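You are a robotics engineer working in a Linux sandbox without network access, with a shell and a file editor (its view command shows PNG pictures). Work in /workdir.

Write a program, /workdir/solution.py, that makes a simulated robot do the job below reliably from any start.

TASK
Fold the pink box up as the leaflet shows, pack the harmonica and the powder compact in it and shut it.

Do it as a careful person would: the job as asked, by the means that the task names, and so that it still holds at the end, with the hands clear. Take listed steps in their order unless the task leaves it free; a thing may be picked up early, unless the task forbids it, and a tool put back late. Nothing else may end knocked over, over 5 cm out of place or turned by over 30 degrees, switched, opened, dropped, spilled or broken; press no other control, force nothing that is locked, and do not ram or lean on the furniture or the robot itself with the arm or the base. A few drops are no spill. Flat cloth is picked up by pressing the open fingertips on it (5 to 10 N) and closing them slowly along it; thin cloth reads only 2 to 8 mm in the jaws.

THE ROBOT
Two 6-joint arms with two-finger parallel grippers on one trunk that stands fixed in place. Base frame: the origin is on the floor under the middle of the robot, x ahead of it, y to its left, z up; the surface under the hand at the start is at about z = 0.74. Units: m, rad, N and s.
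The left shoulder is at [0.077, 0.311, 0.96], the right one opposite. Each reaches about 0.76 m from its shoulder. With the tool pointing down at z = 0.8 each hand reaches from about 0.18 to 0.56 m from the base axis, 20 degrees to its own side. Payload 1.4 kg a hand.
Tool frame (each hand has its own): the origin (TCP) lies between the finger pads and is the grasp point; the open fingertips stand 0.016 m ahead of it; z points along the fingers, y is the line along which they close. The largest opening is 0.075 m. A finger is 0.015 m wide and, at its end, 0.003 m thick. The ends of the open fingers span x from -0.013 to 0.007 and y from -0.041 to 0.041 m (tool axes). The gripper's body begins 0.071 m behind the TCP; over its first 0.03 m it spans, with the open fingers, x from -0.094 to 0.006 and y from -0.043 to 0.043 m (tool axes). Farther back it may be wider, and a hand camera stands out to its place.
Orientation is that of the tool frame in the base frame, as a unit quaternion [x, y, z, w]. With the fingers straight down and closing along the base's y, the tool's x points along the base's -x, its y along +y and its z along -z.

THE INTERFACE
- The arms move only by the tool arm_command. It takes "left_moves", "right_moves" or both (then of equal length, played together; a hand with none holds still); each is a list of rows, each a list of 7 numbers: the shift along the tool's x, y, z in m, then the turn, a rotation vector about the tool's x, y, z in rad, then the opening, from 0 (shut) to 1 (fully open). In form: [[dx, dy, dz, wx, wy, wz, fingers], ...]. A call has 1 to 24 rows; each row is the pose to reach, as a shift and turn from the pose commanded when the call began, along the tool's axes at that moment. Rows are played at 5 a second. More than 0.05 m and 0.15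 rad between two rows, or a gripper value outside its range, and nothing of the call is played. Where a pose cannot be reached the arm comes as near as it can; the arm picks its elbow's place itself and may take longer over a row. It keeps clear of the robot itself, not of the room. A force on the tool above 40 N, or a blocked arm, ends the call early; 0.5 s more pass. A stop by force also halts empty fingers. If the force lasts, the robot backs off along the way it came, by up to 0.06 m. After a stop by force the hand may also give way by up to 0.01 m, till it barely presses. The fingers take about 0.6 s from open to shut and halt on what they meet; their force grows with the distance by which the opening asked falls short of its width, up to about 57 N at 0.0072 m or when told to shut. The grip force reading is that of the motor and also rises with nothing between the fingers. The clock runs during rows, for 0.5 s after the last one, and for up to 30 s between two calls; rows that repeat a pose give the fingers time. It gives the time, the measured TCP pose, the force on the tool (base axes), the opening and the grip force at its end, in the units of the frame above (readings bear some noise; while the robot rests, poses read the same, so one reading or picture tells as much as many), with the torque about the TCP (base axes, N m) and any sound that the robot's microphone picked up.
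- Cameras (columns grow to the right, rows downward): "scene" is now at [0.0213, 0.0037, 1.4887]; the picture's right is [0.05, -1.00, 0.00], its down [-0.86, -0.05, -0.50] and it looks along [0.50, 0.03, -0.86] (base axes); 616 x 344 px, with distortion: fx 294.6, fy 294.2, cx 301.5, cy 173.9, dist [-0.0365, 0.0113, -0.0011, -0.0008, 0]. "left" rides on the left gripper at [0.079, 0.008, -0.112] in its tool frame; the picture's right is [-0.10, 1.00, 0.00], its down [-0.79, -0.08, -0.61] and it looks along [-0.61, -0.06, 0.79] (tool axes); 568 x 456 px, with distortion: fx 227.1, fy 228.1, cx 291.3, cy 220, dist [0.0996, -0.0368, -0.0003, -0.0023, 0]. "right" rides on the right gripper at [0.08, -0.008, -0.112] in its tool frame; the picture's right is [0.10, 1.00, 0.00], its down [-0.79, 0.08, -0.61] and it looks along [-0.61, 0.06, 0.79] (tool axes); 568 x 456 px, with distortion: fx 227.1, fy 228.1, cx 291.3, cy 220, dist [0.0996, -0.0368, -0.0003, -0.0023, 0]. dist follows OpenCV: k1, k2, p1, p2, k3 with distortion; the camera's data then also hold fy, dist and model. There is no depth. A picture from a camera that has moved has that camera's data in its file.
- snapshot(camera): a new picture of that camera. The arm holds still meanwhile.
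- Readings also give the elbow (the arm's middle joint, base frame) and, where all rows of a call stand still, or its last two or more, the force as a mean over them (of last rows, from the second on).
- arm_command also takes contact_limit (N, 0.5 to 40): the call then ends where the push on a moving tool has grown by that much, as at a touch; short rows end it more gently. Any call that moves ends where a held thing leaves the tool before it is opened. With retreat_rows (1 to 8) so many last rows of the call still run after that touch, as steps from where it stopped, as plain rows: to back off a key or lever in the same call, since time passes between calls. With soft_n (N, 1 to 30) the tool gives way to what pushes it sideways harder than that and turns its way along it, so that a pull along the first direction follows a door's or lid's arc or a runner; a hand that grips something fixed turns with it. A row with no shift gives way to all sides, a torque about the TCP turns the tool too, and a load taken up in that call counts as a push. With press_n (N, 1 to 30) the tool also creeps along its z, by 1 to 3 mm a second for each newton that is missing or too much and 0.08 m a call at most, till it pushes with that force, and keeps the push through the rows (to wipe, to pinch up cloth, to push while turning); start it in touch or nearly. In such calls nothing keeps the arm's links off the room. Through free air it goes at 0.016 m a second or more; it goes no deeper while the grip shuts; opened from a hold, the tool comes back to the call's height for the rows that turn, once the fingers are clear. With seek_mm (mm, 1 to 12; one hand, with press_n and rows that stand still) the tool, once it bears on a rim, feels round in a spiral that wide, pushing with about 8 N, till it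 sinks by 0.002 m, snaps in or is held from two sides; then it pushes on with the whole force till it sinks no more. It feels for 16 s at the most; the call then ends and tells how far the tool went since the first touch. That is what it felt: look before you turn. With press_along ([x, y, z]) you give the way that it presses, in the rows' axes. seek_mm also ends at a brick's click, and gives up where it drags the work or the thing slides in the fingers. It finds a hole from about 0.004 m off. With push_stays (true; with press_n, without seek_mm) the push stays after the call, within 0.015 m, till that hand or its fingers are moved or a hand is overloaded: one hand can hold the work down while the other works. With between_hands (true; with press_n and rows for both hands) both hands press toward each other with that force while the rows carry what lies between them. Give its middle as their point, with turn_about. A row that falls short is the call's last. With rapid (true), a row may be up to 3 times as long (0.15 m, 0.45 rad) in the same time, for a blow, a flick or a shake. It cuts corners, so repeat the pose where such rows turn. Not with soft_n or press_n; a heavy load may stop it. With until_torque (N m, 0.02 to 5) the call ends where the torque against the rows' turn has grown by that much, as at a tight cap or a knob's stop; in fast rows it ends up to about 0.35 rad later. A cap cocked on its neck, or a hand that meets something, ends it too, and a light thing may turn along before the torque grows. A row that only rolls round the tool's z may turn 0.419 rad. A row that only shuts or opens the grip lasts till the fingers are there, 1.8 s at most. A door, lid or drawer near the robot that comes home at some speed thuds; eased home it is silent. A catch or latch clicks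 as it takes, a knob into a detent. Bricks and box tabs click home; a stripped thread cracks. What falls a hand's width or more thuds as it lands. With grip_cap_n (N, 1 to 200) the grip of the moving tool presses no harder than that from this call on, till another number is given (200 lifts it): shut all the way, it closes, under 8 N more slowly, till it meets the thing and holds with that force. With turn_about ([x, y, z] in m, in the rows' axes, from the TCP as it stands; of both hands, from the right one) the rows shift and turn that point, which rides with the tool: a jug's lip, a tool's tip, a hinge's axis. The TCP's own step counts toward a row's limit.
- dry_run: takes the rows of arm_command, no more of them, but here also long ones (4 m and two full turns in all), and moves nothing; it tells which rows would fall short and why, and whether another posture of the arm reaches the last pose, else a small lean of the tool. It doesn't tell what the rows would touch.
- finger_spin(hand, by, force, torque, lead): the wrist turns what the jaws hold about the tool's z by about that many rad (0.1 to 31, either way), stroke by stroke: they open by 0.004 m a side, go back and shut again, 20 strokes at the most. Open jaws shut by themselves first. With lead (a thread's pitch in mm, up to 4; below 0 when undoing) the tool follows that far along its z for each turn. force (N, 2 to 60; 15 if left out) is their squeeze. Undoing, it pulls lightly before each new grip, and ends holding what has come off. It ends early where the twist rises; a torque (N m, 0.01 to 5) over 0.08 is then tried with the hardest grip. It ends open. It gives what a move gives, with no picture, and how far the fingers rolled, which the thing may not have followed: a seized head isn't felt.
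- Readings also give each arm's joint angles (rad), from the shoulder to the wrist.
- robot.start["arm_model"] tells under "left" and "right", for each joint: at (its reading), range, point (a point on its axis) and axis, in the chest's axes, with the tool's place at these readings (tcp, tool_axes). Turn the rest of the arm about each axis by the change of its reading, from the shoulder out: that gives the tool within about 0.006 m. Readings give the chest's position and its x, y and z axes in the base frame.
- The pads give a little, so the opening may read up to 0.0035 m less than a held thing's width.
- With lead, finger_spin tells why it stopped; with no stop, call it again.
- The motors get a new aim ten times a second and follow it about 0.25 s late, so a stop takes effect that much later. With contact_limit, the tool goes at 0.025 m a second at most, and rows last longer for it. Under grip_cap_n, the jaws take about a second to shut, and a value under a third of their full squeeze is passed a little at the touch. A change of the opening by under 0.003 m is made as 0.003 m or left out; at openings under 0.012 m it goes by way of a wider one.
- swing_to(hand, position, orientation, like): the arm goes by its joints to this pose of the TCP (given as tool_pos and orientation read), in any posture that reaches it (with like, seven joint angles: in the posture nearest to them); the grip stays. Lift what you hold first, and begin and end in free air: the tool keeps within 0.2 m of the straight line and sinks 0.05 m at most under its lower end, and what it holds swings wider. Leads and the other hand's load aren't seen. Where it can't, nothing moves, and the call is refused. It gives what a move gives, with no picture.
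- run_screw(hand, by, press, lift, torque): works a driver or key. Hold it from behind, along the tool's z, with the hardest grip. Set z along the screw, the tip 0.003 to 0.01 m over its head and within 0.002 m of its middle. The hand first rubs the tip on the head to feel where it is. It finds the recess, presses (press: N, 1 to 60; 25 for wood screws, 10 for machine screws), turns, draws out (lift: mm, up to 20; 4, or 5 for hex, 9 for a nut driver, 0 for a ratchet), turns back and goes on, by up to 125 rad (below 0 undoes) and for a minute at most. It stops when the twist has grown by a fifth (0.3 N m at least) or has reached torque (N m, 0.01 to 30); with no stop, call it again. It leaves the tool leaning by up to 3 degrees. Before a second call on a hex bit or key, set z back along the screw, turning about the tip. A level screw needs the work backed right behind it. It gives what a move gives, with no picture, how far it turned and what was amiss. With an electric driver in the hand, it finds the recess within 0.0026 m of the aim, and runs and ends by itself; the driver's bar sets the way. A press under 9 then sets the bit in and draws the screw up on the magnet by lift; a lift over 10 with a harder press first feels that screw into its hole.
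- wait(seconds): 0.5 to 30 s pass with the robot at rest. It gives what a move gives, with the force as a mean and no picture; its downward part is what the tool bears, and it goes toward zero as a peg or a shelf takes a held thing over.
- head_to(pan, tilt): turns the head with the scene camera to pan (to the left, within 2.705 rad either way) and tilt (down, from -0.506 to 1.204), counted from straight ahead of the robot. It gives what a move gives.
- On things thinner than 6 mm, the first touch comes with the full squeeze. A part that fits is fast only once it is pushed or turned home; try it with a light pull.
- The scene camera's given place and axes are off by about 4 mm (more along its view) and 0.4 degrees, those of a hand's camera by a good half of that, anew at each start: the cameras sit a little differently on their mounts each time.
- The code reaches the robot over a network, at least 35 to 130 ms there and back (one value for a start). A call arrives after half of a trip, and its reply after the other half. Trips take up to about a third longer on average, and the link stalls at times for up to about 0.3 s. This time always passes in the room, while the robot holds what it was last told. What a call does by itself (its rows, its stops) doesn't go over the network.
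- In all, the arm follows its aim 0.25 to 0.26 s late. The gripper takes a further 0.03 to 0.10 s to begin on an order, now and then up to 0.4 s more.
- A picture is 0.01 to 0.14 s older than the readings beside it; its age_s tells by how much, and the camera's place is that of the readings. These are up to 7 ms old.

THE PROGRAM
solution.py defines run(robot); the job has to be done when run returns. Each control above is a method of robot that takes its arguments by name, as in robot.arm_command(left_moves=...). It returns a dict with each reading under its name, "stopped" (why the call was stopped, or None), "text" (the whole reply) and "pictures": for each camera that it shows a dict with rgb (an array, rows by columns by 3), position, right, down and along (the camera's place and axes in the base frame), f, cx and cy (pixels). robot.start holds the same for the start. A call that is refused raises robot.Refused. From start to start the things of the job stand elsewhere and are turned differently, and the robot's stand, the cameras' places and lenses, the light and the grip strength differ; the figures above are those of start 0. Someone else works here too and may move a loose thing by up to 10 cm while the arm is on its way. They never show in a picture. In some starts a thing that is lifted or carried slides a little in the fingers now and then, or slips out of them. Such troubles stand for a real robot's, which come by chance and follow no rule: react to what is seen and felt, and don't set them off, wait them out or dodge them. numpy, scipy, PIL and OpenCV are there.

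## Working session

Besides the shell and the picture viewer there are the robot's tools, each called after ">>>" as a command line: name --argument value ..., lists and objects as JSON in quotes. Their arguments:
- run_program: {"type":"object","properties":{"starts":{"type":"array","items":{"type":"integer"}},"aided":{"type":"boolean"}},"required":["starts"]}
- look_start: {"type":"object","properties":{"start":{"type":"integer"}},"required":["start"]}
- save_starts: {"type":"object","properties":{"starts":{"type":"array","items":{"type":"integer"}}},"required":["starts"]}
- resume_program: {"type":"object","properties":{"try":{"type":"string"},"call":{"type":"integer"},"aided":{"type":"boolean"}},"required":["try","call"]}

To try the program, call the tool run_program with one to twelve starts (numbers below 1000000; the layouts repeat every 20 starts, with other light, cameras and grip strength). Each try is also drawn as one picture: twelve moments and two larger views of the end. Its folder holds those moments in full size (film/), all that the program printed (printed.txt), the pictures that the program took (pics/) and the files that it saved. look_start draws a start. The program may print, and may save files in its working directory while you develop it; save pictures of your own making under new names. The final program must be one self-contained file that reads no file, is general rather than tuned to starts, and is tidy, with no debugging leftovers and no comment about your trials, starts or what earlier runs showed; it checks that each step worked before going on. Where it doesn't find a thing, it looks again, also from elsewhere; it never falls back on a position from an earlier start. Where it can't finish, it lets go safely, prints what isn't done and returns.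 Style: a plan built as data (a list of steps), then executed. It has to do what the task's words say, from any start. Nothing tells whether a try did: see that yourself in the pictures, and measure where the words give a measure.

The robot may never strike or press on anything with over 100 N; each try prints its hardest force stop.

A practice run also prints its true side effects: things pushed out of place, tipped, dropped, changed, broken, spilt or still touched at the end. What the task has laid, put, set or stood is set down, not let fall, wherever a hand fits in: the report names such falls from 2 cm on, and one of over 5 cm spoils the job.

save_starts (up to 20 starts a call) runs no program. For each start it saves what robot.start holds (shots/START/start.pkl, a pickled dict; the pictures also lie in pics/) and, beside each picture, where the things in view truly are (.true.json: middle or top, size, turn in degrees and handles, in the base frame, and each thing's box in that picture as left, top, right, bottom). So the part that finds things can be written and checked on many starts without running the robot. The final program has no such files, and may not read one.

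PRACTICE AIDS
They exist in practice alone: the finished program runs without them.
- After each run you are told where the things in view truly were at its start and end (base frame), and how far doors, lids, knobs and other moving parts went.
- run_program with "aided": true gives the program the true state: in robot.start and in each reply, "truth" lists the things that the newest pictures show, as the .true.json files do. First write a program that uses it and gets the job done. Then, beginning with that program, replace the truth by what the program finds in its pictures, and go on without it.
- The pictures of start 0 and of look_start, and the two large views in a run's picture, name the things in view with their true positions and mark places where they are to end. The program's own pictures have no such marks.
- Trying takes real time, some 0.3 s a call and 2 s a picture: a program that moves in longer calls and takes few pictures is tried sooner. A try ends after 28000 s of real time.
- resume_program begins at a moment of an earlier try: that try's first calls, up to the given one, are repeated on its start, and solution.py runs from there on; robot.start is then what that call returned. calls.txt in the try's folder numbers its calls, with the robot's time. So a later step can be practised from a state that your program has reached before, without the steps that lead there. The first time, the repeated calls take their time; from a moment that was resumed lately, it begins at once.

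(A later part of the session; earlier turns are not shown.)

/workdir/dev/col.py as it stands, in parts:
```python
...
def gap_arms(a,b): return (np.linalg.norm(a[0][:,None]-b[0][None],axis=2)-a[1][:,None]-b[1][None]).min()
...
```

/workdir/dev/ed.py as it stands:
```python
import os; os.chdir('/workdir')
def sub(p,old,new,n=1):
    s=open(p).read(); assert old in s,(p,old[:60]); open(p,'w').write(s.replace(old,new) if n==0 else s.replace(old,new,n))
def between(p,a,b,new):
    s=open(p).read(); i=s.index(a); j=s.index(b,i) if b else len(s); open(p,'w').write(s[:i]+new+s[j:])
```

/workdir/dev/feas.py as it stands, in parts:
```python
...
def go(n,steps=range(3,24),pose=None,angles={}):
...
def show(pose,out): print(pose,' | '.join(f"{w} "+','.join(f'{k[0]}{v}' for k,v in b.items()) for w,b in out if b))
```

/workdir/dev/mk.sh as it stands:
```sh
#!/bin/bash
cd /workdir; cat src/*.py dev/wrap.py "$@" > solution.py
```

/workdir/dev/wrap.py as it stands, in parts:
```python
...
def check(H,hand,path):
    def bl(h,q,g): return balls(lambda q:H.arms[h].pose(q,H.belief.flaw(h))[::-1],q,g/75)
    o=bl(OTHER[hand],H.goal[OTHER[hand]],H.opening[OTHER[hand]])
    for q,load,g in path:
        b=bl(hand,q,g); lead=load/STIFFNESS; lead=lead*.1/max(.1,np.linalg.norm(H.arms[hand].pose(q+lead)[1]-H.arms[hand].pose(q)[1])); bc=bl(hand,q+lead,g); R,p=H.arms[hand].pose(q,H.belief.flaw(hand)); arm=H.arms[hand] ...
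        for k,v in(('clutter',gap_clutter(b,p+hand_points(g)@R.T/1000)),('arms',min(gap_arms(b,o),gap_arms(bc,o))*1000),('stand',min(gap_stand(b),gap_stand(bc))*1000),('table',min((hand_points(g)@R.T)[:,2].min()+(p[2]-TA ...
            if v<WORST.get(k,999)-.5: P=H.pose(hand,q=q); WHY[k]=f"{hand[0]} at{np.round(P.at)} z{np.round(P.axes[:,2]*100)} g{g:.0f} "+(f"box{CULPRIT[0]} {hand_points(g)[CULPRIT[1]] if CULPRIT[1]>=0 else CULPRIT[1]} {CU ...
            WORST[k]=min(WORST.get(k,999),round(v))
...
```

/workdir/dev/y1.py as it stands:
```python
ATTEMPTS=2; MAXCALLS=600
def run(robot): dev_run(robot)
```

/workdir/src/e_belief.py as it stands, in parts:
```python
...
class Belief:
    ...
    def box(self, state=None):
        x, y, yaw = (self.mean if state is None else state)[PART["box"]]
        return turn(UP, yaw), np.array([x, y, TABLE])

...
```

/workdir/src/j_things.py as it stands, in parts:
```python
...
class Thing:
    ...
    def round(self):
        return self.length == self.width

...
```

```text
truly, parts that move: pink box right lid wing turns from 90 (shut) to 0 (open) degrees: 0 at the start, 0 to 172 on the way, 98 at the end; pink box right back ear turns from 90 (shut) to 0 (open) degrees: 0 at the start, -29.6 to 172.1 on the way, 89.5 at the end; pink box back wall turns from 90 (shut) to 0 (open) degrees: -0 at the start, -0.7 to 90.5 on the way, 87.9 at the end; pink box lid turns from 90 (shut) to 0 (open) degrees: -0 at the start, -2.4 to 93.2 on the way, 92.4 at the end; pink box right side turns from 90 (shut) to 0 (open) degrees: -0 at the start, -0 to 149.6 on the way, 89.7 at the end; pink box lid flap turns from 90 (shut) to 0 (open) degrees: 0 at the start, 0 to 139.2 on the way, 87.4 at the end; pink box left lid wing turns from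 90 (shut) to 0 (open) degrees: 0 at the start, 0 to 172 on the way, 96.7 at the end; pink box left back ear turns from 90 (shut) to 0 (open) degrees: 0 at the start, -32.7 to 172.1 on the way, 90.1 at the end
#438 reached the end 438

start 55: the program ran to its end; ended at 643 s after 368 calls; force stops 0; side effects: none; picture: runs/098_start55/film.png
truly, at the start (base frame, m): pink box middle [0.346, 0.005, 0.741], turned 11.0 degrees; harmonica middle [0.534, 0.226, 0.749], turned -171.0 degrees; pink box inside top [0.346, 0.007, 0.743], turned 11.0 degrees; powder compact middle [0.552, -0.183, 0.748], turned -84.0 degrees; brush middle [0.32, -0.485, 0.784], turned -88.0 degrees; cedar ring middle [0.285, 0.455, 0.79], turned -81.0 degrees; cedar block middle [0.245, -0.485, 0.779], turned -73.0 degrees; folded grey shorts middle [0.286, -0.482, 0.763], turned -89.0 degrees; folded orange t-shirt middle [0.286, 0.46, 0.771], turned -89.0 degrees; folded black shorts middle [0.273, -0.492, 0.747], turned -91.0 degrees; folded red t-shirt middle [0.285, 0.452, 0.75], turned -91.0 degrees; green t-shirt middle [0.52, -0.451, 0.776], its own corners (two of the hem, then the upper outer ends) [[0.441, -0.455, 0.745], [0.513, -0.447, 0.745], [0.569, -0.549, 0.745], [0.465, -0.374, 0.745]], the middle of its top edge [0.604, -0.474, 0.749], 21% lying open; white tray middle [0.517, -0.46, 0.765], turned -90.0 degrees; pink box lid flap middle [0.287, 0.303, 0.741], turned to 0.0 degrees (shut 90.0, open 0.0); blue shorts middle [0.521, 0.43, 0.775], its own corners (two of the hem, then the upper outer ends) [[0.472, 0.446, 0.745], [0.514, 0.33, 0.745], [0.555, 0.378, 0.745], [0.552, 0.423, 0.745]], the middle of its top edge [0.615, 0.459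, 0.749], 26% lying open; tub middle [0.517, 0.43, 0.777], turned -90.0 degrees
truly, at the end (base frame, m): pink box middle [0.425, -0.023, 0.741], turned -8.0 degrees; harmonica middle [0.534, 0.226, 0.749], turned -171.0 degrees; pink box inside top [0.425, -0.022, 0.743], turned -8.0 degrees; powder compact middle [0.565, -0.183, 0.748], turned -64.0 degrees; cedar ring middle [0.285, 0.455, 0.79], turned -81.0 degrees; brush middle [0.32, -0.485, 0.784], turned -88.0 degrees; cedar block middle [0.245, -0.485, 0.779], turned -73.0 degrees; folded grey shorts middle [0.286, -0.482, 0.763], turned -89.0 degrees; folded orange t-shirt middle [0.286, 0.46, 0.771], turned -89.0 degrees; folded black shorts middle [0.273, -0.492, 0.747], turned -91.0 degrees; folded red t-shirt middle [0.285, 0.452, 0.75], turned -91.0 degrees; pink box lid flap middle [0.465, 0.254, 0.79], turned to 75.1 degrees (shut 90.0, open 0.0); pink box left lid wing middle [0.381, 0.192, 0.779], turned to 97.1 degrees (shut 90.0, open 0.0); green t-shirt middle [0.52, -0.451, 0.776], its own corners (two of the hem, then the upper outer ends) [[0.441, -0.455, 0.745], [0.513, -0.447, 0.745], [0.569, -0.549, 0.745], [0.465, -0.374, 0.745]], the middle of its top edge [0.604, -0.474, 0.749], 21% lying open; pink box wall top middle [0.414, -0.096, 0.8], turned to 92.4 degrees (shut 90.0, open 0.0); blue shorts middle [0.521, 0.43, 0.775], its own corners (two of the hem, then the upper outer ends) [[0.472, 0.446, 0.745], [0.514, 0.33, 0.745], [0.555, 0.378, 0.745], [0.552, 0.423, 0.745]], the middle of its top edge [0.615, 0.459, 0.749], 26% lying open
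truly, parts that move: pink box lid flap turns from 90 (shut) to 0 (open) degrees: 0 at the start, 0 to 141.8 on the way, 75.1 at the end; pink box inner wall turns from 90 (shut) to 0 (open) degrees: -0 at the start, -0 to 104.1 on the way, 86.8 at the end; pink box lid turns from 90 (shut) to 0 (open) degrees: 0 at the start, -4.2 to 1.7 on the way, 0 at the end; pink box right lid wing turns from 90 (shut) to 0 (open) degrees: 0 at the start, 0 to 172 on the way, 97.4 at the end; pink box left lid wing turns from 90 (shut) to 0 (open) degrees: 0 at the start, 0 to 172 on the way, 97.1 at the end; pink box back wall turns from 90 (shut) to 0 (open) degrees: -0 at the start, -0.9 to 59.9 on the way, 6.8 at the end; pink box right back ear turns from 90 (shut) to 0 (open) degrees: 0 at the start, -32.3 to 172.1 on the way, 89.6 at the end; pink box right side turns from 90 (shut) to 0 (open) degrees: -0 at the start, -0 to 150.4 on the way, 89.9 at the end
#351 Trouble while trying to raise the back wall and the lid: the left arm was stopped: a pose is out of reach
#364 Trouble while trying to raise the back wall and the lid: the jaws missed the front wall
#364 GAVE UP 20

start 57: the program ran to its end; ended at 720 s after 423 calls; force stops 0; side effects: none; picture: runs/098_start57/film.png
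truly, at the start (base frame, m): pink box middle [0.337, 0.015, 0.741], turned 13.0 degrees; harmonica middle [0.53, 0.145, 0.749], turned -82.0 degrees; pink box inside top [0.336, 0.017, 0.743], turned 13.0 degrees; powder compact middle [0.559, -0.231, 0.748], turned -105.0 degrees; brush middle [0.32, -0.485, 0.784], turned -88.0 degrees; cedar ring middle [0.285, 0.455, 0.79], turned -81.0 degrees; cedar block middle [0.245, -0.485, 0.779], turned -73.0 degrees; folded orange t-shirt middle [0.286, 0.46, 0.771], turned -89.0 degrees; folded grey shorts middle [0.286, -0.482, 0.763], turned -89.0 degrees; folded black shorts middle [0.273, -0.492, 0.747], turned -91.0 degrees; folded red t-shirt middle [0.285, 0.452, 0.75], turned -91.0 degrees; green t-shirt middle [0.52, -0.451, 0.776], its own corners (two of the hem, then the upper outer ends) [[0.441, -0.455, 0.745], [0.513, -0.447, 0.745], [0.569, -0.549, 0.745], [0.465, -0.374, 0.745]], the middle of its top edge [0.604, -0.474, 0.749], 21% lying open; blue shorts middle [0.521, 0.43, 0.775], its own corners (two of the hem, then the upper outer ends) [[0.472, 0.446, 0.745], [0.514, 0.33, 0.745], [0.555, 0.378, 0.745], [0.552, 0.423, 0.745]], the middle of its top edge [0.615, 0.459, 0.749], 26% lying open; tub middle [0.517, 0.43, 0.777], turned -90.0 degrees; white tray middle [0.517, -0.46, 0.765], turned -90.0 degrees; pink box lid flap middle [0.271, 0.311, 0.741], turned to 0.0 degrees (shut 90.0, open 0.0)
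truly, at the end (base frame, m): pink box middle [0.373, -0.104, 0.741], turned -5.0 degrees; harmonica middle [0.371, -0.073, 0.752], turned -4.0 degrees; pink box inside top [0.373, -0.102, 0.743], turned -5.0 degrees; powder compact middle [0.369, -0.13, 0.751], turned -19.0 degrees; cedar ring middle [0.285, 0.455, 0.79], turned -81.0 degrees; folded orange t-shirt middle [0.286, 0.46, 0.771], turned -89.0 degrees; brush middle [0.32, -0.485, 0.784], turned -88.0 degrees; cedar block middle [0.245, -0.485, 0.779], turned -73.0 degrees; folded grey shorts middle [0.286, -0.482, 0.763], turned -89.0 degrees; folded red t-shirt middle [0.285, 0.452, 0.75], turned -91.0 degrees; pink box wall top middle [0.367, -0.177, 0.801], turned to 82.4 degrees (shut 90.0, open 0.0); folded black shorts middle [0.273, -0.492, 0.747], turned -91.0 degrees; pink box left front ear middle [0.314, -0.173, 0.771], turned to 89.6 degrees (shut 90.0, open 0.0); pink box front wall middle [0.366, -0.181, 0.771], turned to 89.6 degrees (shut 90.0, open 0.0); pink box inner wall middle [0.367, -0.174, 0.772], turned to 96.8 degrees (shut 90.0, open 0.0); pink box lid flap middle [0.367, -0.169, 0.775], turned to 87.6 degrees (shut 90.0, open 0.0)
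truly, parts that move: pink box lid flap turns from 90 (shut) to 0 (open) degrees: 0 at the start, 0 to 143.9 on the way, 87.6 at the end; pink box inner wall turns from 90 (shut) to 0 (open) degrees: -0 at the start, -0 to 99.3 on the way, 96.8 at the end; pink box lid turns from 90 (shut) to 0 (open) degrees: 0 at the start, -6.4 to 92.6 on the way, 92.2 at the end; pink box right lid wing turns from 90 (shut) to 0 (open) degrees: 0 at the start, 0 to 172 on the way, 97.4 at the end; pink box left lid wing turns from 90 (shut) to 0 (open) degrees: 0 at the start, 0 to 172 on the way, 96.7 at the end; pink box back wall turns from 90 (shut) to 0 (open) degrees: -0 at the start, -1 to 90.5 on the way, 87.9 at the end; pink box right back ear turns from 90 (shut) to 0 (open) degrees: 0 at the start, -35.3 to 172 on the way, 89.6 at the end; pink box right side turns from 90 (shut) to 0 (open) degrees: -0 at the start, -0 to 151.3 on the way, 90.1 at the end
#422 reached the end 422

start 58: the program ran to its end; ended at 771 s after 457 calls; force stops 0; side effects: none; picture: runs/098_start58/film.png
truly, at the start (base frame, m): pink box middle [0.34, -0.044, 0.741], turned 12.0 degrees; harmonica middle [0.511, 0.229, 0.749], turned -52.0 degrees; pink box inside top [0.34, -0.042, 0.743], turned 12.0 degrees; powder compact middle [0.546, -0.201, 0.748], turned -85.0 degrees; cedar ring middle [0.285, 0.505, 0.79], turned -81.0 degrees; folded orange t-shirt middle [0.286, 0.51, 0.771], turned -89.0 degrees; folded red t-shirt middle [0.285, 0.502, 0.75], turned -91.0 degrees; cedar block middle [0.245, -0.435, 0.779], turned -73.0 degrees; brush middle [0.32, -0.435, 0.784], turned -88.0 degrees; folded grey shorts middle [0.286, -0.432, 0.763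], turned -89.0 degrees; folded black shorts middle [0.273, -0.442, 0.747], turned -91.0 degrees; blue shorts middle [0.521, 0.48, 0.775], its own corners (two of the hem, then the upper outer ends) [[0.472, 0.496, 0.745], [0.514, 0.38, 0.745], [0.555, 0.428, 0.745], [0.552, 0.473, 0.745]], the middle of its top edge [0.615, 0.509, 0.749], 26% lying open; tub middle [0.517, 0.48, 0.777], turned -90.0 degrees; pink box lid flap middle [0.276, 0.253, 0.741], turned to 0.0 degrees (shut 90.0, open 0.0); green t-shirt middle [0.52, -0.401, 0.776], its own corners (two of the hem, then the upper outer ends) [[0.441, -0.405, 0.745], [0.513, -0.397, 0.745], [0.569, -0.499, 0.745], [0.465, -0.324, 0.745]], the middle of its top edge [0.604, -0.424, 0.749], 21% lying open; white tray middle [0.517, -0.41, 0.765], turned -90.0 degrees
truly, at the end (base frame, m): pink box middle [0.381, -0.062, 0.741], turned -4.0 degrees; harmonica middle [0.379, -0.033, 0.752], turned -4.0 degrees; powder compact middle [0.377, -0.089, 0.751], turned -18.0 degrees; brush middle [0.32, -0.435, 0.784], turned -88.0 degrees; cedar block middle [0.245, -0.435, 0.779], turned -73.0 degrees; folded grey shorts middle [0.286, -0.432, 0.763], turned -89.0 degrees; cedar ring middle [0.285, 0.505, 0.79], turned -81.0 degrees; folded black shorts middle [0.273, -0.442, 0.747], turned -91.0 degrees; folded orange t-shirt middle [0.286, 0.51, 0.771], turned -89.0 degrees; folded red t-shirt middle [0.285, 0.502, 0.75], turned -91.0 degrees; pink box wall top middle [0.376, -0.135, 0.801], turned to 88.9 degrees (shut 90.0, open 0.0); green t-shirt middle [0.52, -0.401, 0.776], its own corners (two of the hem, then the upper outer ends) [[0.441, -0.405, 0.745], [0.513, -0.397, 0.745], [0.569, -0.499, 0.745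], [0.465, -0.324, 0.745]], the middle of its top edge [0.604, -0.424, 0.749], 21% lying open; pink box left front ear middle [0.323, -0.131, 0.771], turned to 89.6 degrees (shut 90.0, open 0.0); pink box front wall middle [0.375, -0.138, 0.771], turned to 89.5 degrees (shut 90.0, open 0.0); pink box inner wall middle [0.376, -0.131, 0.771], turned to 90.4 degrees (shut 90.0, open 0.0); pink box lid flap middle [0.376, -0.127, 0.775], turned to 87.4 degrees (shut 90.0, open 0.0)
truly, parts that move: pink box lid flap turns from 90 (shut) to 0 (open) degrees: 0 at the start, 0 to 138.1 on the way, 87.4 at the end; pink box inner wall turns from 90 (shut) to 0 (open) degrees: -0 at the start, -0 to 106.4 on the way, 90.4 at the end; pink box wall top turns from 90 (shut) to 0 (open) degrees: -0 at the start, -0.3 to 97.3 on the way, 88.9 at the end; pink box right lid wing turns from 90 (shut) to 0 (open) degrees: 0 at the start, 0 to 172 on the way, 97.5 at the end; pink box back wall turns from 90 (shut) to 0 (open) degrees: -0 at the start, -1.9 to 90.4 on the way, 87.9 at the end; pink box right back ear turns from 90 (shut) to 0 (open) degrees: 0 at the start, -28.9 to 172.1 on the way, 89.5 at the end; pink box lid turns from 90 (shut) to 0 (open) degrees: 0 at the start, -4.4 to 92.8 on the way, 92.5 at the end; pink box left back ear turns from 90 (shut) to 0 (open) degrees: 0 at the start, -33.2 to 172.1 on the way, 90.1 at the end
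#456 reached the end 456

start 59: the program ran to its end; ended at 767 s after 454 calls; force stops 0; side effects: none; picture: runs/098_start59/film.png
truly, at the start (base frame, m): pink box middle [0.399, -0.026, 0.741], turned 26.0 degrees; harmonica middle [0.604, 0.217, 0.749], turned -88.0 degrees; pink box inside top [0.398, -0.025, 0.743], turned 26.0 degrees; powder compact middle [0.641, -0.204, 0.748], turned -53.0 degrees; cedar block middle [0.345, -0.435, 0.779], turned -73.0 degrees; brush middle [0.42, -0.435, 0.784], turned -88.0 degrees; folded grey shorts middle [0.386, -0.432, 0.763], turned -89.0 degrees; cedar ring middle [0.385, 0.505, 0.79], turned -81.0 degrees; folded black shorts middle [0.373, -0.442, 0.747], turned -91.0 degrees; folded orange t-shirt middle [0.386, 0.51, 0.771], turned -89.0 degrees; folded red t-shirt middle [0.385, 0.502, 0.75], turned -91.0 degrees; pink box lid flap middle [0.266, 0.246, 0.741], turned to 0.0 degrees (shut 90.0, open 0.0); green t-shirt middle [0.62, -0.401, 0.776], its own corners (two of the hem, then the upper outer ends) [[0.541, -0.405, 0.745], [0.613, -0.397, 0.745], [0.669, -0.499, 0.745], [0.565, -0.324, 0.745]], the middle of its top edge [0.704, -0.424, 0.749], 21% lying open; pink box right lid wing middle [0.396, 0.207, 0.741], turned to 0.0 degrees (shut 90.0, open 0.0); white tray middle [0.617, -0.41, 0.765], turned -90.0 degrees; pink box lid middle [0.308, 0.16, 0.741], turned to -0.0 degrees (shut 90.0, open 0.0)
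truly, at the end (base frame, m): pink box middle [0.377, -0.069, 0.741], turned -5.0 degrees; harmonica middle [0.379, -0.039, 0.752], turned 175.0 degrees; cedar block middle [0.345, -0.435, 0.779], turned -73.0 degrees; brush middle [0.42, -0.435, 0.784], turned -88.0 degrees; folded grey shorts middle [0.386, -0.432, 0.763], turned -89.0 degrees; cedar ring middle [0.385, 0.505, 0.79], turned -81.0 degrees; folded black shorts middle [0.373, -0.442, 0.747], turned -91.0 degrees; folded orange t-shirt middle [0.386, 0.51, 0.771], turned -89.0 degrees; folded red t-shirt middle [0.385, 0.502, 0.75], turned -91.0 degrees; pink box wall top middle [0.371, -0.142, 0.8], turned to 91.6 degrees (shut 90.0, open 0.0); pink box left front ear middle [0.319, -0.138, 0.771], turned to 89.6 degrees (shut 90.0, open 0.0); pink box front wall middle [0.371, -0.145, 0.771], turned to 89.5 degrees (shut 90.0, open 0.0); pink box inner wall middle [0.371, -0.138, 0.771], turned to 87.7 degrees (shut 90.0, open 0.0); pink box lid flap middle [0.371, -0.134, 0.775], turned to 87.4 degrees (shut 90.0, open 0.0); pink box lid middle [0.377, -0.062, 0.8], turned to 92.4 degrees (shut 90.0, open 0.0); pink box left lid wing middle [0.303, -0.059, 0.778], turned to 96.5 degrees (shut 90.0, open 0.0)
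truly, parts that move: pink box lid flap turns from 90 (shut) to 0 (open) degrees: 0 at the start, 0 to 140.2 on the way, 87.4 at the end; pink box right lid wing turns from 90 (shut) to 0 (open) degrees: 0 at the start, 0 to 172 on the way, 97.1 at the end; pink box lid turns from 90 (shut) to 0 (open) degrees: -0 at the start, -6.2 to 94 on the way, 92.4 at the end; pink box left front ear turns from 90 (shut) to 0 (open) degrees: -0 at the start, -37.1 to 162 on the way, 89.6 at the end; pink box inner wall turns from 90 (shut) to 0 (open) degrees: -0 at the start, -0 to 109 on the way, 87.7 at the end; pink box wall top turns from 90 (shut) to 0 (open) degrees: -0 at the start, -0.3 to 97.7 on the way, 91.6 at the end; pink box front wall turns from 90 (shut) to 0 (open) degrees: -0 at the start, -0.7 to 90.5 on the way, 89.5 at the end; pink box back wall turns from 90 (shut) to 0 (open) degrees: -0 at the start, -1.1 to 90.4 on the way, 87.9 at the end
#306 Trouble while trying to fold the far wing: the left arm was stopped: stopped in row 5 (left hand): the arm was blocked; the commanded pose is now the measured one
#453 reached the end 453
```

```bash
cd /workdir; echo "-- 55"; awk '/^== 19/{p=1} p' runs/098_start55/log.txt | cut -c1-200 | grep -v "pry_up\|touch_down"; echo "-- 51"; awk '/^== 17/{p=1} /^== 18/{p=0} p' runs/098_start51/log.txt | cut -c1-200 | head -34;  echo "-- 59"; awk '/^== 18/{p=1} /^== 19/{p=0} p' runs/098_start59/log.txt | cut -c1-200 | head -34
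```

```text
-- 55
== 19 fold the flap @318 t=554.4
#320 fold_lying:4 l at [-41 266  48] off [-1 -1  0] o [0 0 0] F [ 1 -1  1] gap 74.9 g0
#321 l(129, 161) box(371,-106,-4) err[-0.1 -0.2 -0.5] inner=87/92 rim=93/88
#335 l(90, 135) box(371,-106,-4) err[ 0.5 -0.8 -0.6] inner=87/92 rim=93/88 flap=17/14
#339 pinch_up:5 l at [-39 245  42] off [ 1 -2  1] o [-1  0  0] F [-1  2  8] gap 2.0 g41
#340 press_flat:8 l at [-39 252  32] off [ 1 -2  2] o [0 0 0] F [-4  5  4] gap 2.0 g42
#341 press_flat:8 l at [-39 251  27] off [ 1 -3 -3] o [-1 -1  0] F [ 3 -2  1] gap 13.8 g1
#342 press_flat:10 l at [-40 299  32] off [ 0 -1 -1] o [0 0 0] F [ 3 -1  1] gap 29.2 g0
#343 press_flat:11 l at [-40 267  93] off [0 0 0] o [0 0 0] F [-2  0 -2] gap 75.0 g0
#344 l(104, 162) box(371,-108,-4) err[ 1.  -1.6 -0.7] inner=87/92 rim=94/88 flap=76/78
    evidence 0.97
== 20 raise the back wall and the lid @344 t=598.2
#346 raise_lid:9 l at [-73 204  74] off [-1 -1  0] o [0 0 0] F [2 0 2] gap 40.0 g0
#347 l(92, 132) box(371,-108,-4) err[-1.6 -4.2 -0.8] inner=87/92 rim=94/88
#348 raise_lid:11 l at [-73 205  39] off [-1  0 -1] o [0 0 0] F [2 0 2] gap 40.0 g0
#349 raise_lid:12 l at [-74 204  37] off [-1 -1 -2] o [0 0 0] F [0 2 1] gap 2.5 g20
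  #350 ! left hand out of reach, approached as far as the arm can: row 13 (row 13: the arm would meet the other arm; short by 0.008 m and 0.0 rad)
  #351 swing_to left [-0.  3. -1.]
#351 raise_lid:13 l at [-75 110 124] off [0 0 0] o [0 0 0] F [-2  4 -3] gap 2.5 g16
PRINT Trouble while trying to raise the back wall and the lid: the left arm was stopped: a pose is out of reach
  #352 STOP stopped in row 12 (left hand): the held thing left the tool; the commanded pose is now the measured one
  #353 swing_to left [ 0. -0.  0.]
#356 let_go:7 r at [ 64 -10  26] off [17 29  5] o [ 7 -3 -3] F [-4 -3  2] gap 41.0 g0
#357 let_go:8 r at [ 58 -53 124] off [11 17 -1] o [ 8 -3 -3] F [ 1  2 -2] gap 41.0 g0
#359 s(227, 307) box(415,-52,-10) err[-1.9 -1.4 -2.3] rim=93/88
#361 hold_front:4 r at [ 44 -11 101] off [14 22 13] o [ 8 -2 -3] F [-2 -3  1] gap 50.0 g0
#362 r(55, 74) box(415,-52,-10) err[-2.7 -0.1 -0. ] rim=93/88 inner=86/92 back=6/-0
#363 hold_front:6 r at [46 -8 70] off [16 25 42] o [ 7 -2 -3] F [-5 -6 13] gap 50.2 g1
#364 hold_front:7 r at [47 -9 66] off [17 24 38] o [ 7 -2 -3] F [ 0 -2 13] gap 0.0 g40
PRINT Trouble while trying to raise the back wall and the lid: the jaws missed the front wall
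PRINT GAVE UP 20
#365 let_go:7 r at [ 61 -26  69] off [15 23  8] o [ 7 -2 -3] F [ 3  2 -1] gap 0.0 g41
#366 let_go:8 r at [ 57 -64 131] off [12 15  6] o [ 8 -2 -3] F [5 3 0] gap 0.0 g40
#368 final box(425,-23,-8)
-- 51
== 17 fold the near wing @262 t=464.6
#264 hold_front:4 r at [ 30 -30  90] off [0 3 2] o [ 0 -1  0] F [-3 -2  1] gap 50.5 g0
#265 r(95, 119) box(370,8,18) err[-4.2 -0.1 -0.1] rim=90/88 inner=89/92 harm[558. 134. 749.]y-90
#266 hold_front:6 r at [ 29 -32  28] off [-1  1  0] o [0 0 0] F [ 6 -1  0] gap 50.5 g0
#267 hold_front:7 r at [ 28 -33  26] off [-2  0 -2] o [0 0 0] F [0 0 1] gap 8.5 g58
#268 slide_held:3 r at [ -15 -146   26] off [0 2 0] o [0 0 0] F [ 4  0 -2] gap 8.5 g58
#269 s(278, 334) box(376,-97,-5) err[-2.6 -2.4  0.2]
#270 hold_front:12 r at [ 26 -36  23] off [ 0  0 -2] o [0 0 0] F [ 4  3 16] gap 8.5 g58
#272 fold_lying:4 l at [-66 226  48] off [-1  0  0] o [0 0 0] F [0 0 2] gap 74.8 g0
#273 l(116, 137) box(376,-98,-5) err[-4.2 -3.4 -0.3]
#274 touch_down:2 l at [-60 228  14] off [-2  2 -1] o [1 0 0] F [-1  2  1] gap 74.8 g0
#275 touch_down:4 l at [-66 224  -1] off [-8 -2 -4] o [-1  2  0] F [ 4  0 21] gap 74.1 g0
#276 pry_up:9 l at [-66 226  -2] off [-8  0 -5] o [0 3 0] F [-1 -1 25] gap 66.5 g17
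#277 pry_up:14 l at [-58 225  -2] off [ 2 -1 -5] o [0 0 0] F [-2 -1 24] gap 56.5 g0
#278 pry_up:16 l at [-65 226   4] off [-5  0  1] o [0 2 0] F [ 1 -1 12] gap 74.1 g0
#279 pry_up:17 l at [-55 224  16] off [ 2 -2  1] o [0 0 0] F [ 4 -2 -2] gap 74.5 g0
#280 touch_down:2 l at [-57 225  16] off [ 1 -1  1] o [0 0 0] F [ 6 -3 -3] gap 74.5 g0
#281 touch_down:4 l at [-66 225  -1] off [-8 -1 -4] o [-1  2  0] F [ 6 -1 22] gap 74.0 g0
#282 pry_up:9 l at [-65 227  -1] off [-8  1 -4] o [0 2 0] F [ 2 -1 24] gap 64.8 g17
#283 pry_up:14 l at [-63 227  -2] off [-3  1 -5] o [0 1 0] F [-3  0 25] gap 56.5 g7
#284 pry_up:16 l at [-73 228   4] off [-13   2   1] o [1 3 0] F [-1 -1 13] gap 74.4 g0
#285 pry_up:17 l at [-55 225  17] off [ 3 -1  2] o [ 0 -1  0] F [ 5 -2 -1] gap 75.0 g0
#286 touch_down:2 l at [-54 225  17] off [ 3 -1  2] o [ 0 -1  0] F [ 4 -2 -2] gap 75.0 g0
  #287 ! left hand out of reach, approached as far as the arm can: row 9 (row 9: the arm would meet the robot's body; short by 0.003 m and 0.017 rad)
  #288 swing_to left [ 7. -1.  4.]
#288 touch_down:4 l at [-58 224   4] off [0 0 0] o [0 0 0] F [1 0 3] gap 75.0 g0
PRINT Trouble while trying to fold the near wing: the left arm was stopped: a pose is out of reach
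#289 let_go:7 l at [-97 225   3] off [1 0 0] o [0 0 0] F [-1  1  0] gap 75.0 g0
#290 let_go:8 l at [-99 255 125] off [-1  0  0] o [0 0 0] F [ 1 -1 -2] gap 75.0 g0
#292 let_go:7 r at [ 28 -73  25] off [-1  2  1] o [0 0 0] F [1 1 0] gap 40.4 g0
#293 let_go:8 r at [  27 -105  125] off [-1 -1  0] o [0 0 0] F [-2  0 -3] gap 40.4 g0
#295 s(295, 370) box(376,-98,-5) err[-2.7 -2.9 -0.3] w-=15/0
    likeliest_fold 14
#297 hold_front:4 r at [ 29 -32  87] off [-1  1 -1] o [0 0 0] F [4 1 1] gap 50.3 g0
-- 59
== 18 fold the far wing @286 t=473.4
#288 fold_lying:4 l at [ 67 223  52] off [ 2 -3  4] o [ 0 -1  0] F [ 0 -1  2] gap 75.1 g0
#289 l(108, 125) box(378,-68,-6) err[-1.4  1.7 -0.1] inner=86/92 rim=94/88
#290 touch_down:2 l at [ 59 222  19] off [ 2 -4  4] o [-1 -1  0] F [0 0 1] gap 75.1 g0
#291 touch_down:4 l at [ 55 222   1] off [-3 -4 -2] o [0 0 0] F [-9  2 26] gap 74.2 g0
#292 pry_up:9 l at [ 59 222   0] off [ 2 -4 -3] o [ 0 -1  0] F [-5  1 24] gap 64.3 g16
#293 pry_up:14 l at [ 56 223  -2] off [-4 -3 -5] o [-1  1  0] F [ 2 -2 18] gap 48.6 g0
#294 pry_up:16 l at [ 69 221   5] off [ 8 -5  2] o [-1 -2  0] F [ 1 -1  9] gap 74.5 g0
#295 pry_up:17 l at [ 58 224  17] off [ 0 -2  2] o [0 0 0] F [-6  1  1] gap 75.1 g0
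#296 touch_down:2 l at [ 58 224  17] off [ 0 -2  2] o [0 0 0] F [-9  3  1] gap 75.1 g0
#297 touch_down:4 l at [ 59 224   0] off [ 1 -2 -3] o [ 0 -1  0] F [-2 -1 25] gap 74.2 g0
#298 pry_up:9 l at [ 59 223   0] off [ 1 -3 -3] o [ 0 -1  0] F [ 1 -1 23] gap 61.6 g12
#299 pry_up:14 l at [ 60 224  -2] off [-1 -2 -5] o [-1  0  0] F [ 1 -2 16] gap 49.7 g4
#300 pry_up:16 l at [ 73 223   5] off [12 -3  2] o [-1 -3  0] F [ 1 -1  9] gap 74.5 g0
#301 pry_up:17 l at [ 58 226  14] off [ 1  0 -1] o [0 0 0] F [-6  1  1] gap 75.1 g0
#302 touch_down:2 l at [ 57 226  15] off [0 0 0] o [0 0 0] F [-8  2  2] gap 75.1 g0
#303 touch_down:4 l at [ 59 224   0] off [ 2 -2 -3] o [0 0 0] F [-2 -2 26] gap 74.2 g0
#304 pry_up:9 l at [ 60 223   0] off [ 2 -3 -3] o [ 0 -1  0] F [ 2 -1 25] gap 58.9 g1
  #305 STOP stopped in row 5 (left hand): the arm was blocked; the commanded pose is now the measured one
  #306 swing_to left [0. 1. 0.]
#306 pry_up:14 l at [ 65 225   2] off [0 0 0] o [0 0 0] F [ 2 -1 -2] gap 47.0 g0
PRINT Trouble while trying to fold the far wing: the left arm was stopped: stopped in row 5 (left hand): the arm was blocked; the commanded pose is now the measured one
#307 let_go:7 l at [ 96 225  16] off [0 0 0] o [0 0 0] F [0 0 1] gap 47.0 g0
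#308 let_go:8 l at [ 94 256 125] off [-2  0  0] o [0 0 0] F [ 2  0 -2] gap 47.0 g0
#310 let_go:7 r at [ 25 -76  26] off [0 0 0] o [0 0 1] F [-1  0 -1] gap 41.0 g0
#311 let_go:8 r at [  25 -105  124] off [ 0  0 -1] o [0 0 1] F [ 1  1 -2] gap 41.0 g0
#313 s(272, 392) box(377,-68,-5) err[-3.8 -0.3 -0.8] rim=93/88 inner=87/92
    likeliest_fold 2
#315 hold_front:4 r at [ 28 -31  88] off [-2  2  0] o [0 0 0] F [-2  0  1] gap 50.2 g0
#316 r(90, 120) box(377,-68,-5) err[-4.8  0.5 -1. ] rim=93/88 inner=87/92
#317 hold_front:6 r at [ 28 -32  28] off [-2  1  0] o [0 0 0] F [1 1 1] gap 50.2 g0
#318 hold_front:7 r at [ 27 -33  28] off [-3  0  0] o [0 0 1] F [-3  0  1] gap 8.6 g57
#319 hold_front:12 r at [ 26 -35  24] off [-4 -2 -4] o [-1  1  0] F [ 1  1 19] gap 8.6 g57
#321 fold_lying:4 l at [ 66 225  56] off [ 1 -1  1] o [0 0 0] F [3 0 0] gap 75.1 g0
```

```bash
cd /workdir && cat dev/col.py; cd dev; cat > e14.py <<'E'
from feas import *
G['MAXCALLS']=1e9
LIM.update(arms=45,stand=25,limit=10)
for n in map(int,sys.argv[1].split(',')): show(n,go(n,[i for i in range(4,24) if i not in(21,22)]))
E
export OMP_NUM_THREADS=1; python3 e14.py 15,3 > /tmp/a1.txt & python3 e14.py 8,7 > /tmp/a2.txt; wait; cat /tmp/a1.txt /tmp/a2.txt
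```

```text
SPH=np.array([[0, 0, -36, 7, -102, 20], [0, 0, -40, 0, -145, 28], [0, 0, -83, 30, -83, 12], [0, 0, -76, -24, -79, 16], [0, 0, -16, 40, -77, 5], [0, 0, -8, -28, -81, 15], [0, 1, -7, 0, 17, 8], [0, 1, 3, 3, -7, 6], [0, 1, 2, 16, -51, 9], [0, 1, -48, 21, -33, 1], [0, 1, -90, 21, -51, 2], [0, 0, 86, -1, -122, 12], [1, 0, -47, 2, -172, 29], [2, 0, -115, -3, -163, 32], [2, 0, -114, -2, -192, 28], [3, 0, -42, -1, -234, 48], [3, 0, -37, -1, -290, 37], [3, 0, -35, 7, -357, 33], [3, 0, -8, -22, -437, 35]],float)
def balls(K,q,g):
    q=np.array(q,float); F=[]
    for j,val in ((None,0),(5,0),(4,np.pi/2),(3,0)):
        if j is not None: q[j]=val
        F.append(K.fk(q))
    C=[];r=[]
    for f,fi,x,y,z,rr in SPH:
        for sg in ((1,-1) if fi else (1,)):
            p,R=F[int(f)]; C.append(p+R@np.array([x,sg*(y+fi*37.5*g),z])/1000); r.append(rr/1000)
    return np.array(C),np.array(r)
def gap_arms(a,b): return (np.linalg.norm(a[0][:,None]-b[0][None],axis=2)-a[1][:,None]-b[1][None]).min()
def gap_stand(a):
    C,r=a; dx=C[:,0]-0.163; dz=np.maximum(C[:,2]-0.863,0.70-C[:,2])
    return (np.hypot(np.maximum(dx,0),np.maximum(dz,0))+np.minimum(np.maximum(dx,dz),0)-r).min()
15 5 s3 | 14 a31 | 15 a40 | 17 s13 | 20 a15 | 23 c16,a16
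3 4 s13 | 5 s9 | 9 s20 | 11 s20 | 14 m-5,a36 | 15 a40 | 17 s15,m-6 | 19 c15 | 20 a12 | 23 c14,a16
8 5 s-1 | 13 c16 | 14 a23 | 15 a40 | 17 s10 | 20 a18 | 23 a16
7 5 c14,s-7 | 7 c14 | 10 m-12 | 13 c-11 | 14 c-7,a12 | 15 a40 | 17 s2 | 20 a23 | 23 a16
```

```bash
cd /workdir && grep -h "would meet\|out of reach" runs/07[5-9]*/log.txt runs/08*/log.txt runs/09*/log.txt | grep -v PRINT | wc -l; for d in runs/07[5-9]* runs/08* runs/09*; do awk -v d=$d '/^==/{s=$2" "$3" "$4" "$5" "$6} /would meet|approached as far|blocked|passed its limit/&&!/PRINT/{print d,s,substr($0,1,170)}' $d/log.txt 2>/dev/null; done | sed 's/approached as far as the arm can//; s/(the readings.*//; s/; the commanded.*//'
```

```text
7
runs/079_start3 6 fold the far side   #178 ! left hand out of reach, : row 1 (row 1: the arm would meet the other arm; short by 0.008 m and 0.017 rad)
runs/079_start3 17 fold the far wing   #740 STOP stopped in row 7 (left hand): the force on the tool passed its limit at 40 N 
runs/081_start16 5 fold the near side   #67 ! left hand out of reach, : row 8 (row 8: the arm would meet the robot's body; short by 0.017 m and 0.07 rad)
runs/081_start16 5 fold the near side   #83 ! left hand out of reach, : row 8 (row 8: the arm would meet the robot's body; short by 0.016 m and 0.07 rad)
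runs/081_start6 7 lift the inner wall's   #169 STOP stopped in row 7 (right hand): the force on the tool passed its limit at 40 N 
runs/083_start20 13 roll the inner wall   #224 STOP stopped in row 2 (right hand): the force on the tool passed its limit at 40 N 
runs/083_start21 6 fold the far side   #108 STOP stopped in row 5 (right hand): the force on the tool passed its limit at 40 N 
runs/083_start21 10 fold the near back   #204 ! left hand out of reach, : row 4 (row 4: the arm would meet the robot's body; short by 0.003 m and 0.0 rad)
runs/083_start21 10 fold the near back   #207 ! left hand out of reach, : row 1 (row 1: the arm would meet the robot's body; short by 0.028 m and 0.017 rad)
runs/083_start22 13 roll the inner wall   #223 STOP stopped in row 4 (right hand): the force on the tool passed its limit at 40 N 
runs/083_start24 6 fold the far side   #106 STOP stopped in row 4 (right hand): the force on the tool passed its limit at 40 N 
runs/083_start24 7 lift the inner wall's   #164 STOP stopped in row 7 (right hand): the force on the tool passed its limit at 40 N 
runs/083_start25 13 roll the inner wall   #248 STOP stopped in row 2 (right hand): the force on the tool passed its limit at 40 N 
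runs/083_start25 13 roll the inner wall   #277 STOP stopped in row 6 (right hand): the force on the tool passed its limit at 40 N 
runs/083_start26 13 roll the inner wall   #264 STOP stopped in row 2 (right hand): the force on the tool passed its limit at 40 N 
runs/083_start26 13 roll the inner wall   #294 STOP stopped in row 2 (right hand): the force on the tool passed its limit at 40 N 
runs/083_start30 14 press the tabs home   #237 STOP stopped in row 2 (right hand): the force on the tool passed its limit at 40 N 
runs/083_start32 13 roll the inner wall   #225 STOP stopped in row 2 (right hand): the force on the tool passed its limit at 40 N 
runs/083_start36 13 roll the inner wall   #225 STOP stopped in row 2 (right hand): the force on the tool passed its limit at 40 N 
runs/089_start24 13 roll the inner wall   #296 STOP stopped in row 2 (right hand): the force on the tool passed its limit at 40 N 
runs/097_start47 5 fold the near side   #150 STOP stopped in row 4 (left hand): the force on the tool passed its limit at 40 N 
runs/097_start57 6 fold the far side   #154 STOP stopped in row 4 (left hand): the arm was blocked (hand on something outside)
runs/098_start47 6 fold the far side   #107 STOP stopped in row 5 (right hand): the force on the tool passed its limit at 40 N 
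runs/098_start51 17 fold the near wing   #287 ! left hand out of reach, : row 9 (row 9: the arm would meet the robot's body; short by 0.003 m and 0.017 rad)
runs/098_start55 20 raise the back wall   #350 ! left hand out of reach, : row 13 (row 13: the arm would meet the other arm; short by 0.008 m and 0.0 rad)
runs/098_start59 18 fold the far wing   #305 STOP stopped in row 5 (left hand): the arm was blocked
```

```bash
cd /workdir && python3 - <<'E'
exec(open('dev/ed.py').read())
sub('dev/col.py',"def gap_arms(a,b): return (np.linalg.norm(a[0][:,None]-b[0][None],axis=2)-a[1][:,None]-b[1][None]).min()","""def gap_arms(a,b):
    global PAIR
    D=np.linalg.norm(a[0][:,None]-b[0][None],axis=2)-a[1][:,None]-b[1][None]; i,j=np.unravel_index(D.argmin(),D.shape); PAIR=(i,j,a[0][i],b[0][j]); return D.min()""")
sub('dev/wrap.py',"if k=='stand' else '')","if k=='stand' else f'{PAIR[:2]} '+' '.join(str(np.round(H.belief.box()[0].T@(c-H.belief.box()[1])*1000)) for c in PAIR[2:]) if k=='arms' else '')")
E
dev/mk.sh dev/y1.py; cd dev; export OMP_NUM_THREADS=1; python3 e14.py 15 v | grep -E "arms|stand" > /tmp/a1.txt & python3 e14.py 7 v | grep -E "arms|stand|clutter" > /tmp/a2.txt; wait; cat /tmp/a1.txt /tmp/a2.txt
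```

```text
     5 stand 3 l at[-110.   40.    1.] z[   5.   -0. -100.] g75 28
     14 arms 31 r at[-38. -63.  12.] z[  -0.   -0. -100.] g32 (18, 15) [ 76. -48. 188.] [ 64.   5. 152.]
     15 arms 40 l at[ 62. -38. 110.] z[-28. -46. -84.] g0 (6, 14) [ 65. -44. 111.] [ 15. -52. 110.]
     17 stand 13 l at[-98. 226.   1.] z[   5.   -0. -100.] g75 60
     20 arms 15 l at[-72.  96. 133.] z[ -6.   9. -99.] g0 (18, 21) [-14. -24. 307.] [ 39. -89. 316.]
     23 arms 16 r at[ 25. -56.  85.] z[ -0.  82. -57.] g0 (6, 6) [ 31. -52.  87.] [ 22. -25. 103.]
     5 clutter 14 r at[ -10. -170.    5.] z[ -0.  41. -91.] g0 box1 [-94. -43. -55.] [ 491. -151.   53.]
     5 stand -7 l at[-110.   40.    1.] z[   5.   -0. -100.] g75 26
     7 clutter 14 r at[ -10. -170.    3.] z[  0.  41. -91.] g0 box1 [-94. -43. -55.] [ 491. -151.   50.]
     13 clutter -11 r at[ -38. -195.   14.] z[ -0.  67. -74.] g40 box1 [-94. -43. -55.] [ 469. -191.   38.]
     14 clutter -7 r at[ -38. -195.   33.] z[ -0.  71. -71.] g50 box1 -9 [ 465. -192.   47.]
     14 arms 12 r at[-38. -63.  12.] z[  -0.   -0. -100.] g32 (18, 15) [ 66. -20. 190.] [ 64.   5. 152.]
     15 arms 40 l at[ 62. -38. 110.] z[-28. -46. -84.] g0 (6, 14) [ 65. -44. 111.] [ 15. -52. 110.]
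     17 stand 2 l at[-98. 226.   1.] z[   5.    0. -100.] g75 60
     20 arms 23 l at[-72.  96. 133.] z[ -6.   9. -99.] g0 (18, 20) [ -3. -13. 306.] [ 77. -72. 279.]
     23 arms 16 r at[ 25. -56.  85.] z[ -0.  82. -57.] g0 (6, 6) [ 32. -52.  88.] [ 22. -25. 103.]
```

```bash
cd /workdir && cat src/d_arm.py && cat dev/mock.py
```

```text
# ---------------------------------------------------------------- the arms

JOINTS = [0, 1, 3, 4, 5, 6]
STIFFNESS = np.array([80.0, 80.0, 80.0, 10.0, 10.0, 10.0])
FRICTION_LAG = np.array([0.003, 0.012, 0.006, 0.0045, 0.0065, 0.005])
NO_FLAW = np.zeros(11)


class Arm:
    """Kinematics of one arm. A flaw holds its joints' offsets, and the shift and tilt of its foot."""

    def __init__(self, start, hand):
        model = start["arm_model"][hand]
        chest, axes = np.array(start["chest position"]), np.array(start["chest axes"]).T
        self.zero = np.array(model["at"])[JOINTS]
        self.low, self.high = np.array(model["range"])[JOINTS].T
        self.points = np.array(model["point"])[JOINTS] @ axes.T + chest
        self.axes = [unit(axes @ model["axis"][j]) for j in JOINTS]
        self.tool = (Rotation.from_matrix(axes @ np.array(model["tool_axes"]).T).as_matrix(),
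                     axes @ model["tcp"] + chest)

    def chain(self, q):
        """Tool axes, tool place and Jacobian at the joint angles q."""
        R, t, points, axes = np.eye(3), np.zeros(3), [], []
        for point, axis, angle in zip(self.points, self.axes, q - self.zero):
            points.append(R @ point + t)
            axes.append(R @ axis)
            R = R @ turn(axis, angle)
            t = points[-1] - R @ point
        place, axes = R @ self.tool[1] + t, np.array(axes)
        return R @ self.tool[0], place, np.vstack([np.cross(axes, place - points).T, axes.T])

    def pose(self, q, flaw=NO_FLAW):
        R, place, _ = self.chain(q + flaw[:6])
        tilt = from_rotvec([*flaw[9:11], 0])
        return tilt @ R, self.points[0] + tilt @ (place - self.points[0]) + flaw[6:9]

    def solve(self, R, place, seed, flaw=NO_FLAW):
        """Joint readings that put the tool there, or as near as they can, and the miss in m."""
        tilt = from_rotvec([*flaw[9:11], 0])
        R, place = tilt.T @ R, self.points[0] + tilt.T @ (place - flaw[6:9] - self.points[0])
        q, weight = np.array(seed, float), np.array([1, 1, 1, 0.1, 0.1, 0.1])
        for _ in range(60):
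            now, at, jacobian = self.chain(q + flaw[:6])
            miss = weight * np.r_[place - at, to_rotvec(R @ now.T)]
            damping = np.sqrt(1e-5 + 0.06 * np.linalg.norm(miss)) * np.eye(6)
            step = lsq_linear(np.vstack([weight[:, None] * jacobian, damping]), np.r_[miss, np.zeros(6)],
                              (self.low + 0.03 - q, self.high - 0.03 - q), method="bvls").x
            if abs(step).max() < 2e-4:
                break
            q = q + step
        return q, np.linalg.norm(miss)

    def solve_afresh(self, R, place, flaw=NO_FLAW):
        ahead = place - self.points[0]
        heading = -np.arctan2(ahead[1], ahead[0])
        return min((self.solve(R, place, [heading, 0.6, 1.7, 0.8, 1.57, roll], flaw) for roll in (-1.2, 1.2)),
                   key=lambda found: found[1])
import sys,pickle,json,numpy as np,os
from scipy.spatial.transform import Rotation as Rot
sys.path.insert(0,'/workdir/dev')
class Refused(Exception): pass
class Mock:
    Refused=Refused
    def __init__(s,n,G):
        s.G=G; s.start=pickle.load(open(f'/workdir/shots/{n}/start.pkl','rb'))
        s.start['truth']=json.load(open(f'/workdir/shots/{n}/pics/000_scene.true.json'))['things']
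        s.o={k:v for k,v in s.start.items() if k not in('pictures','arm_model')}; s.o['stopped']=None; s.o['text']=''; s.n=0; s.rows=0
    def arm_command(s,left_moves=None,right_moves=None,**k):
        s.n+=1; H=s.G['JOB'].hands
        for h,m in(('left',left_moves),('right',right_moves)):
            if not m: continue
            s.rows+=len(m); assert len(m)<=24; a=np.zeros(7); a[[0,1,3,4,5,6]]=H.goal[h]; s.o[h+'_joint angles']=list(a); s.o[h+'_finger_gap']=H.opening[h]/1000; s.o[h+"_grip_force"]=10
        return dict(s.o)
    def swing_to(s,**k): s.n+=1; return dict(s.o)
    def wait(s,seconds): s.n+=1; return dict(s.o)
    def head_to(s,pan,tilt): s.n+=1; return dict(s.o)
    def snapshot(s,camera): s.n+=1; return dict(pictures={camera:None},truth=s.start['truth'],text='',stopped=None)
if __name__=='__main__':
    os.makedirs('/tmp/mock',exist_ok=True); os.chdir('/tmp/mock'); import types; M=types.ModuleType('sol'); sys.modules['sol']=M; G=M.__dict__; G['MOCK']=True; exec(compile(open('/workdir/solution.py').read(),'/workdir/solution.py','exec'),G)
    for n in sys.argv[1:]: r=Mock(int(n),G); G['run'](r); print('start',n,'calls',r.n,'rows',r.rows)
```

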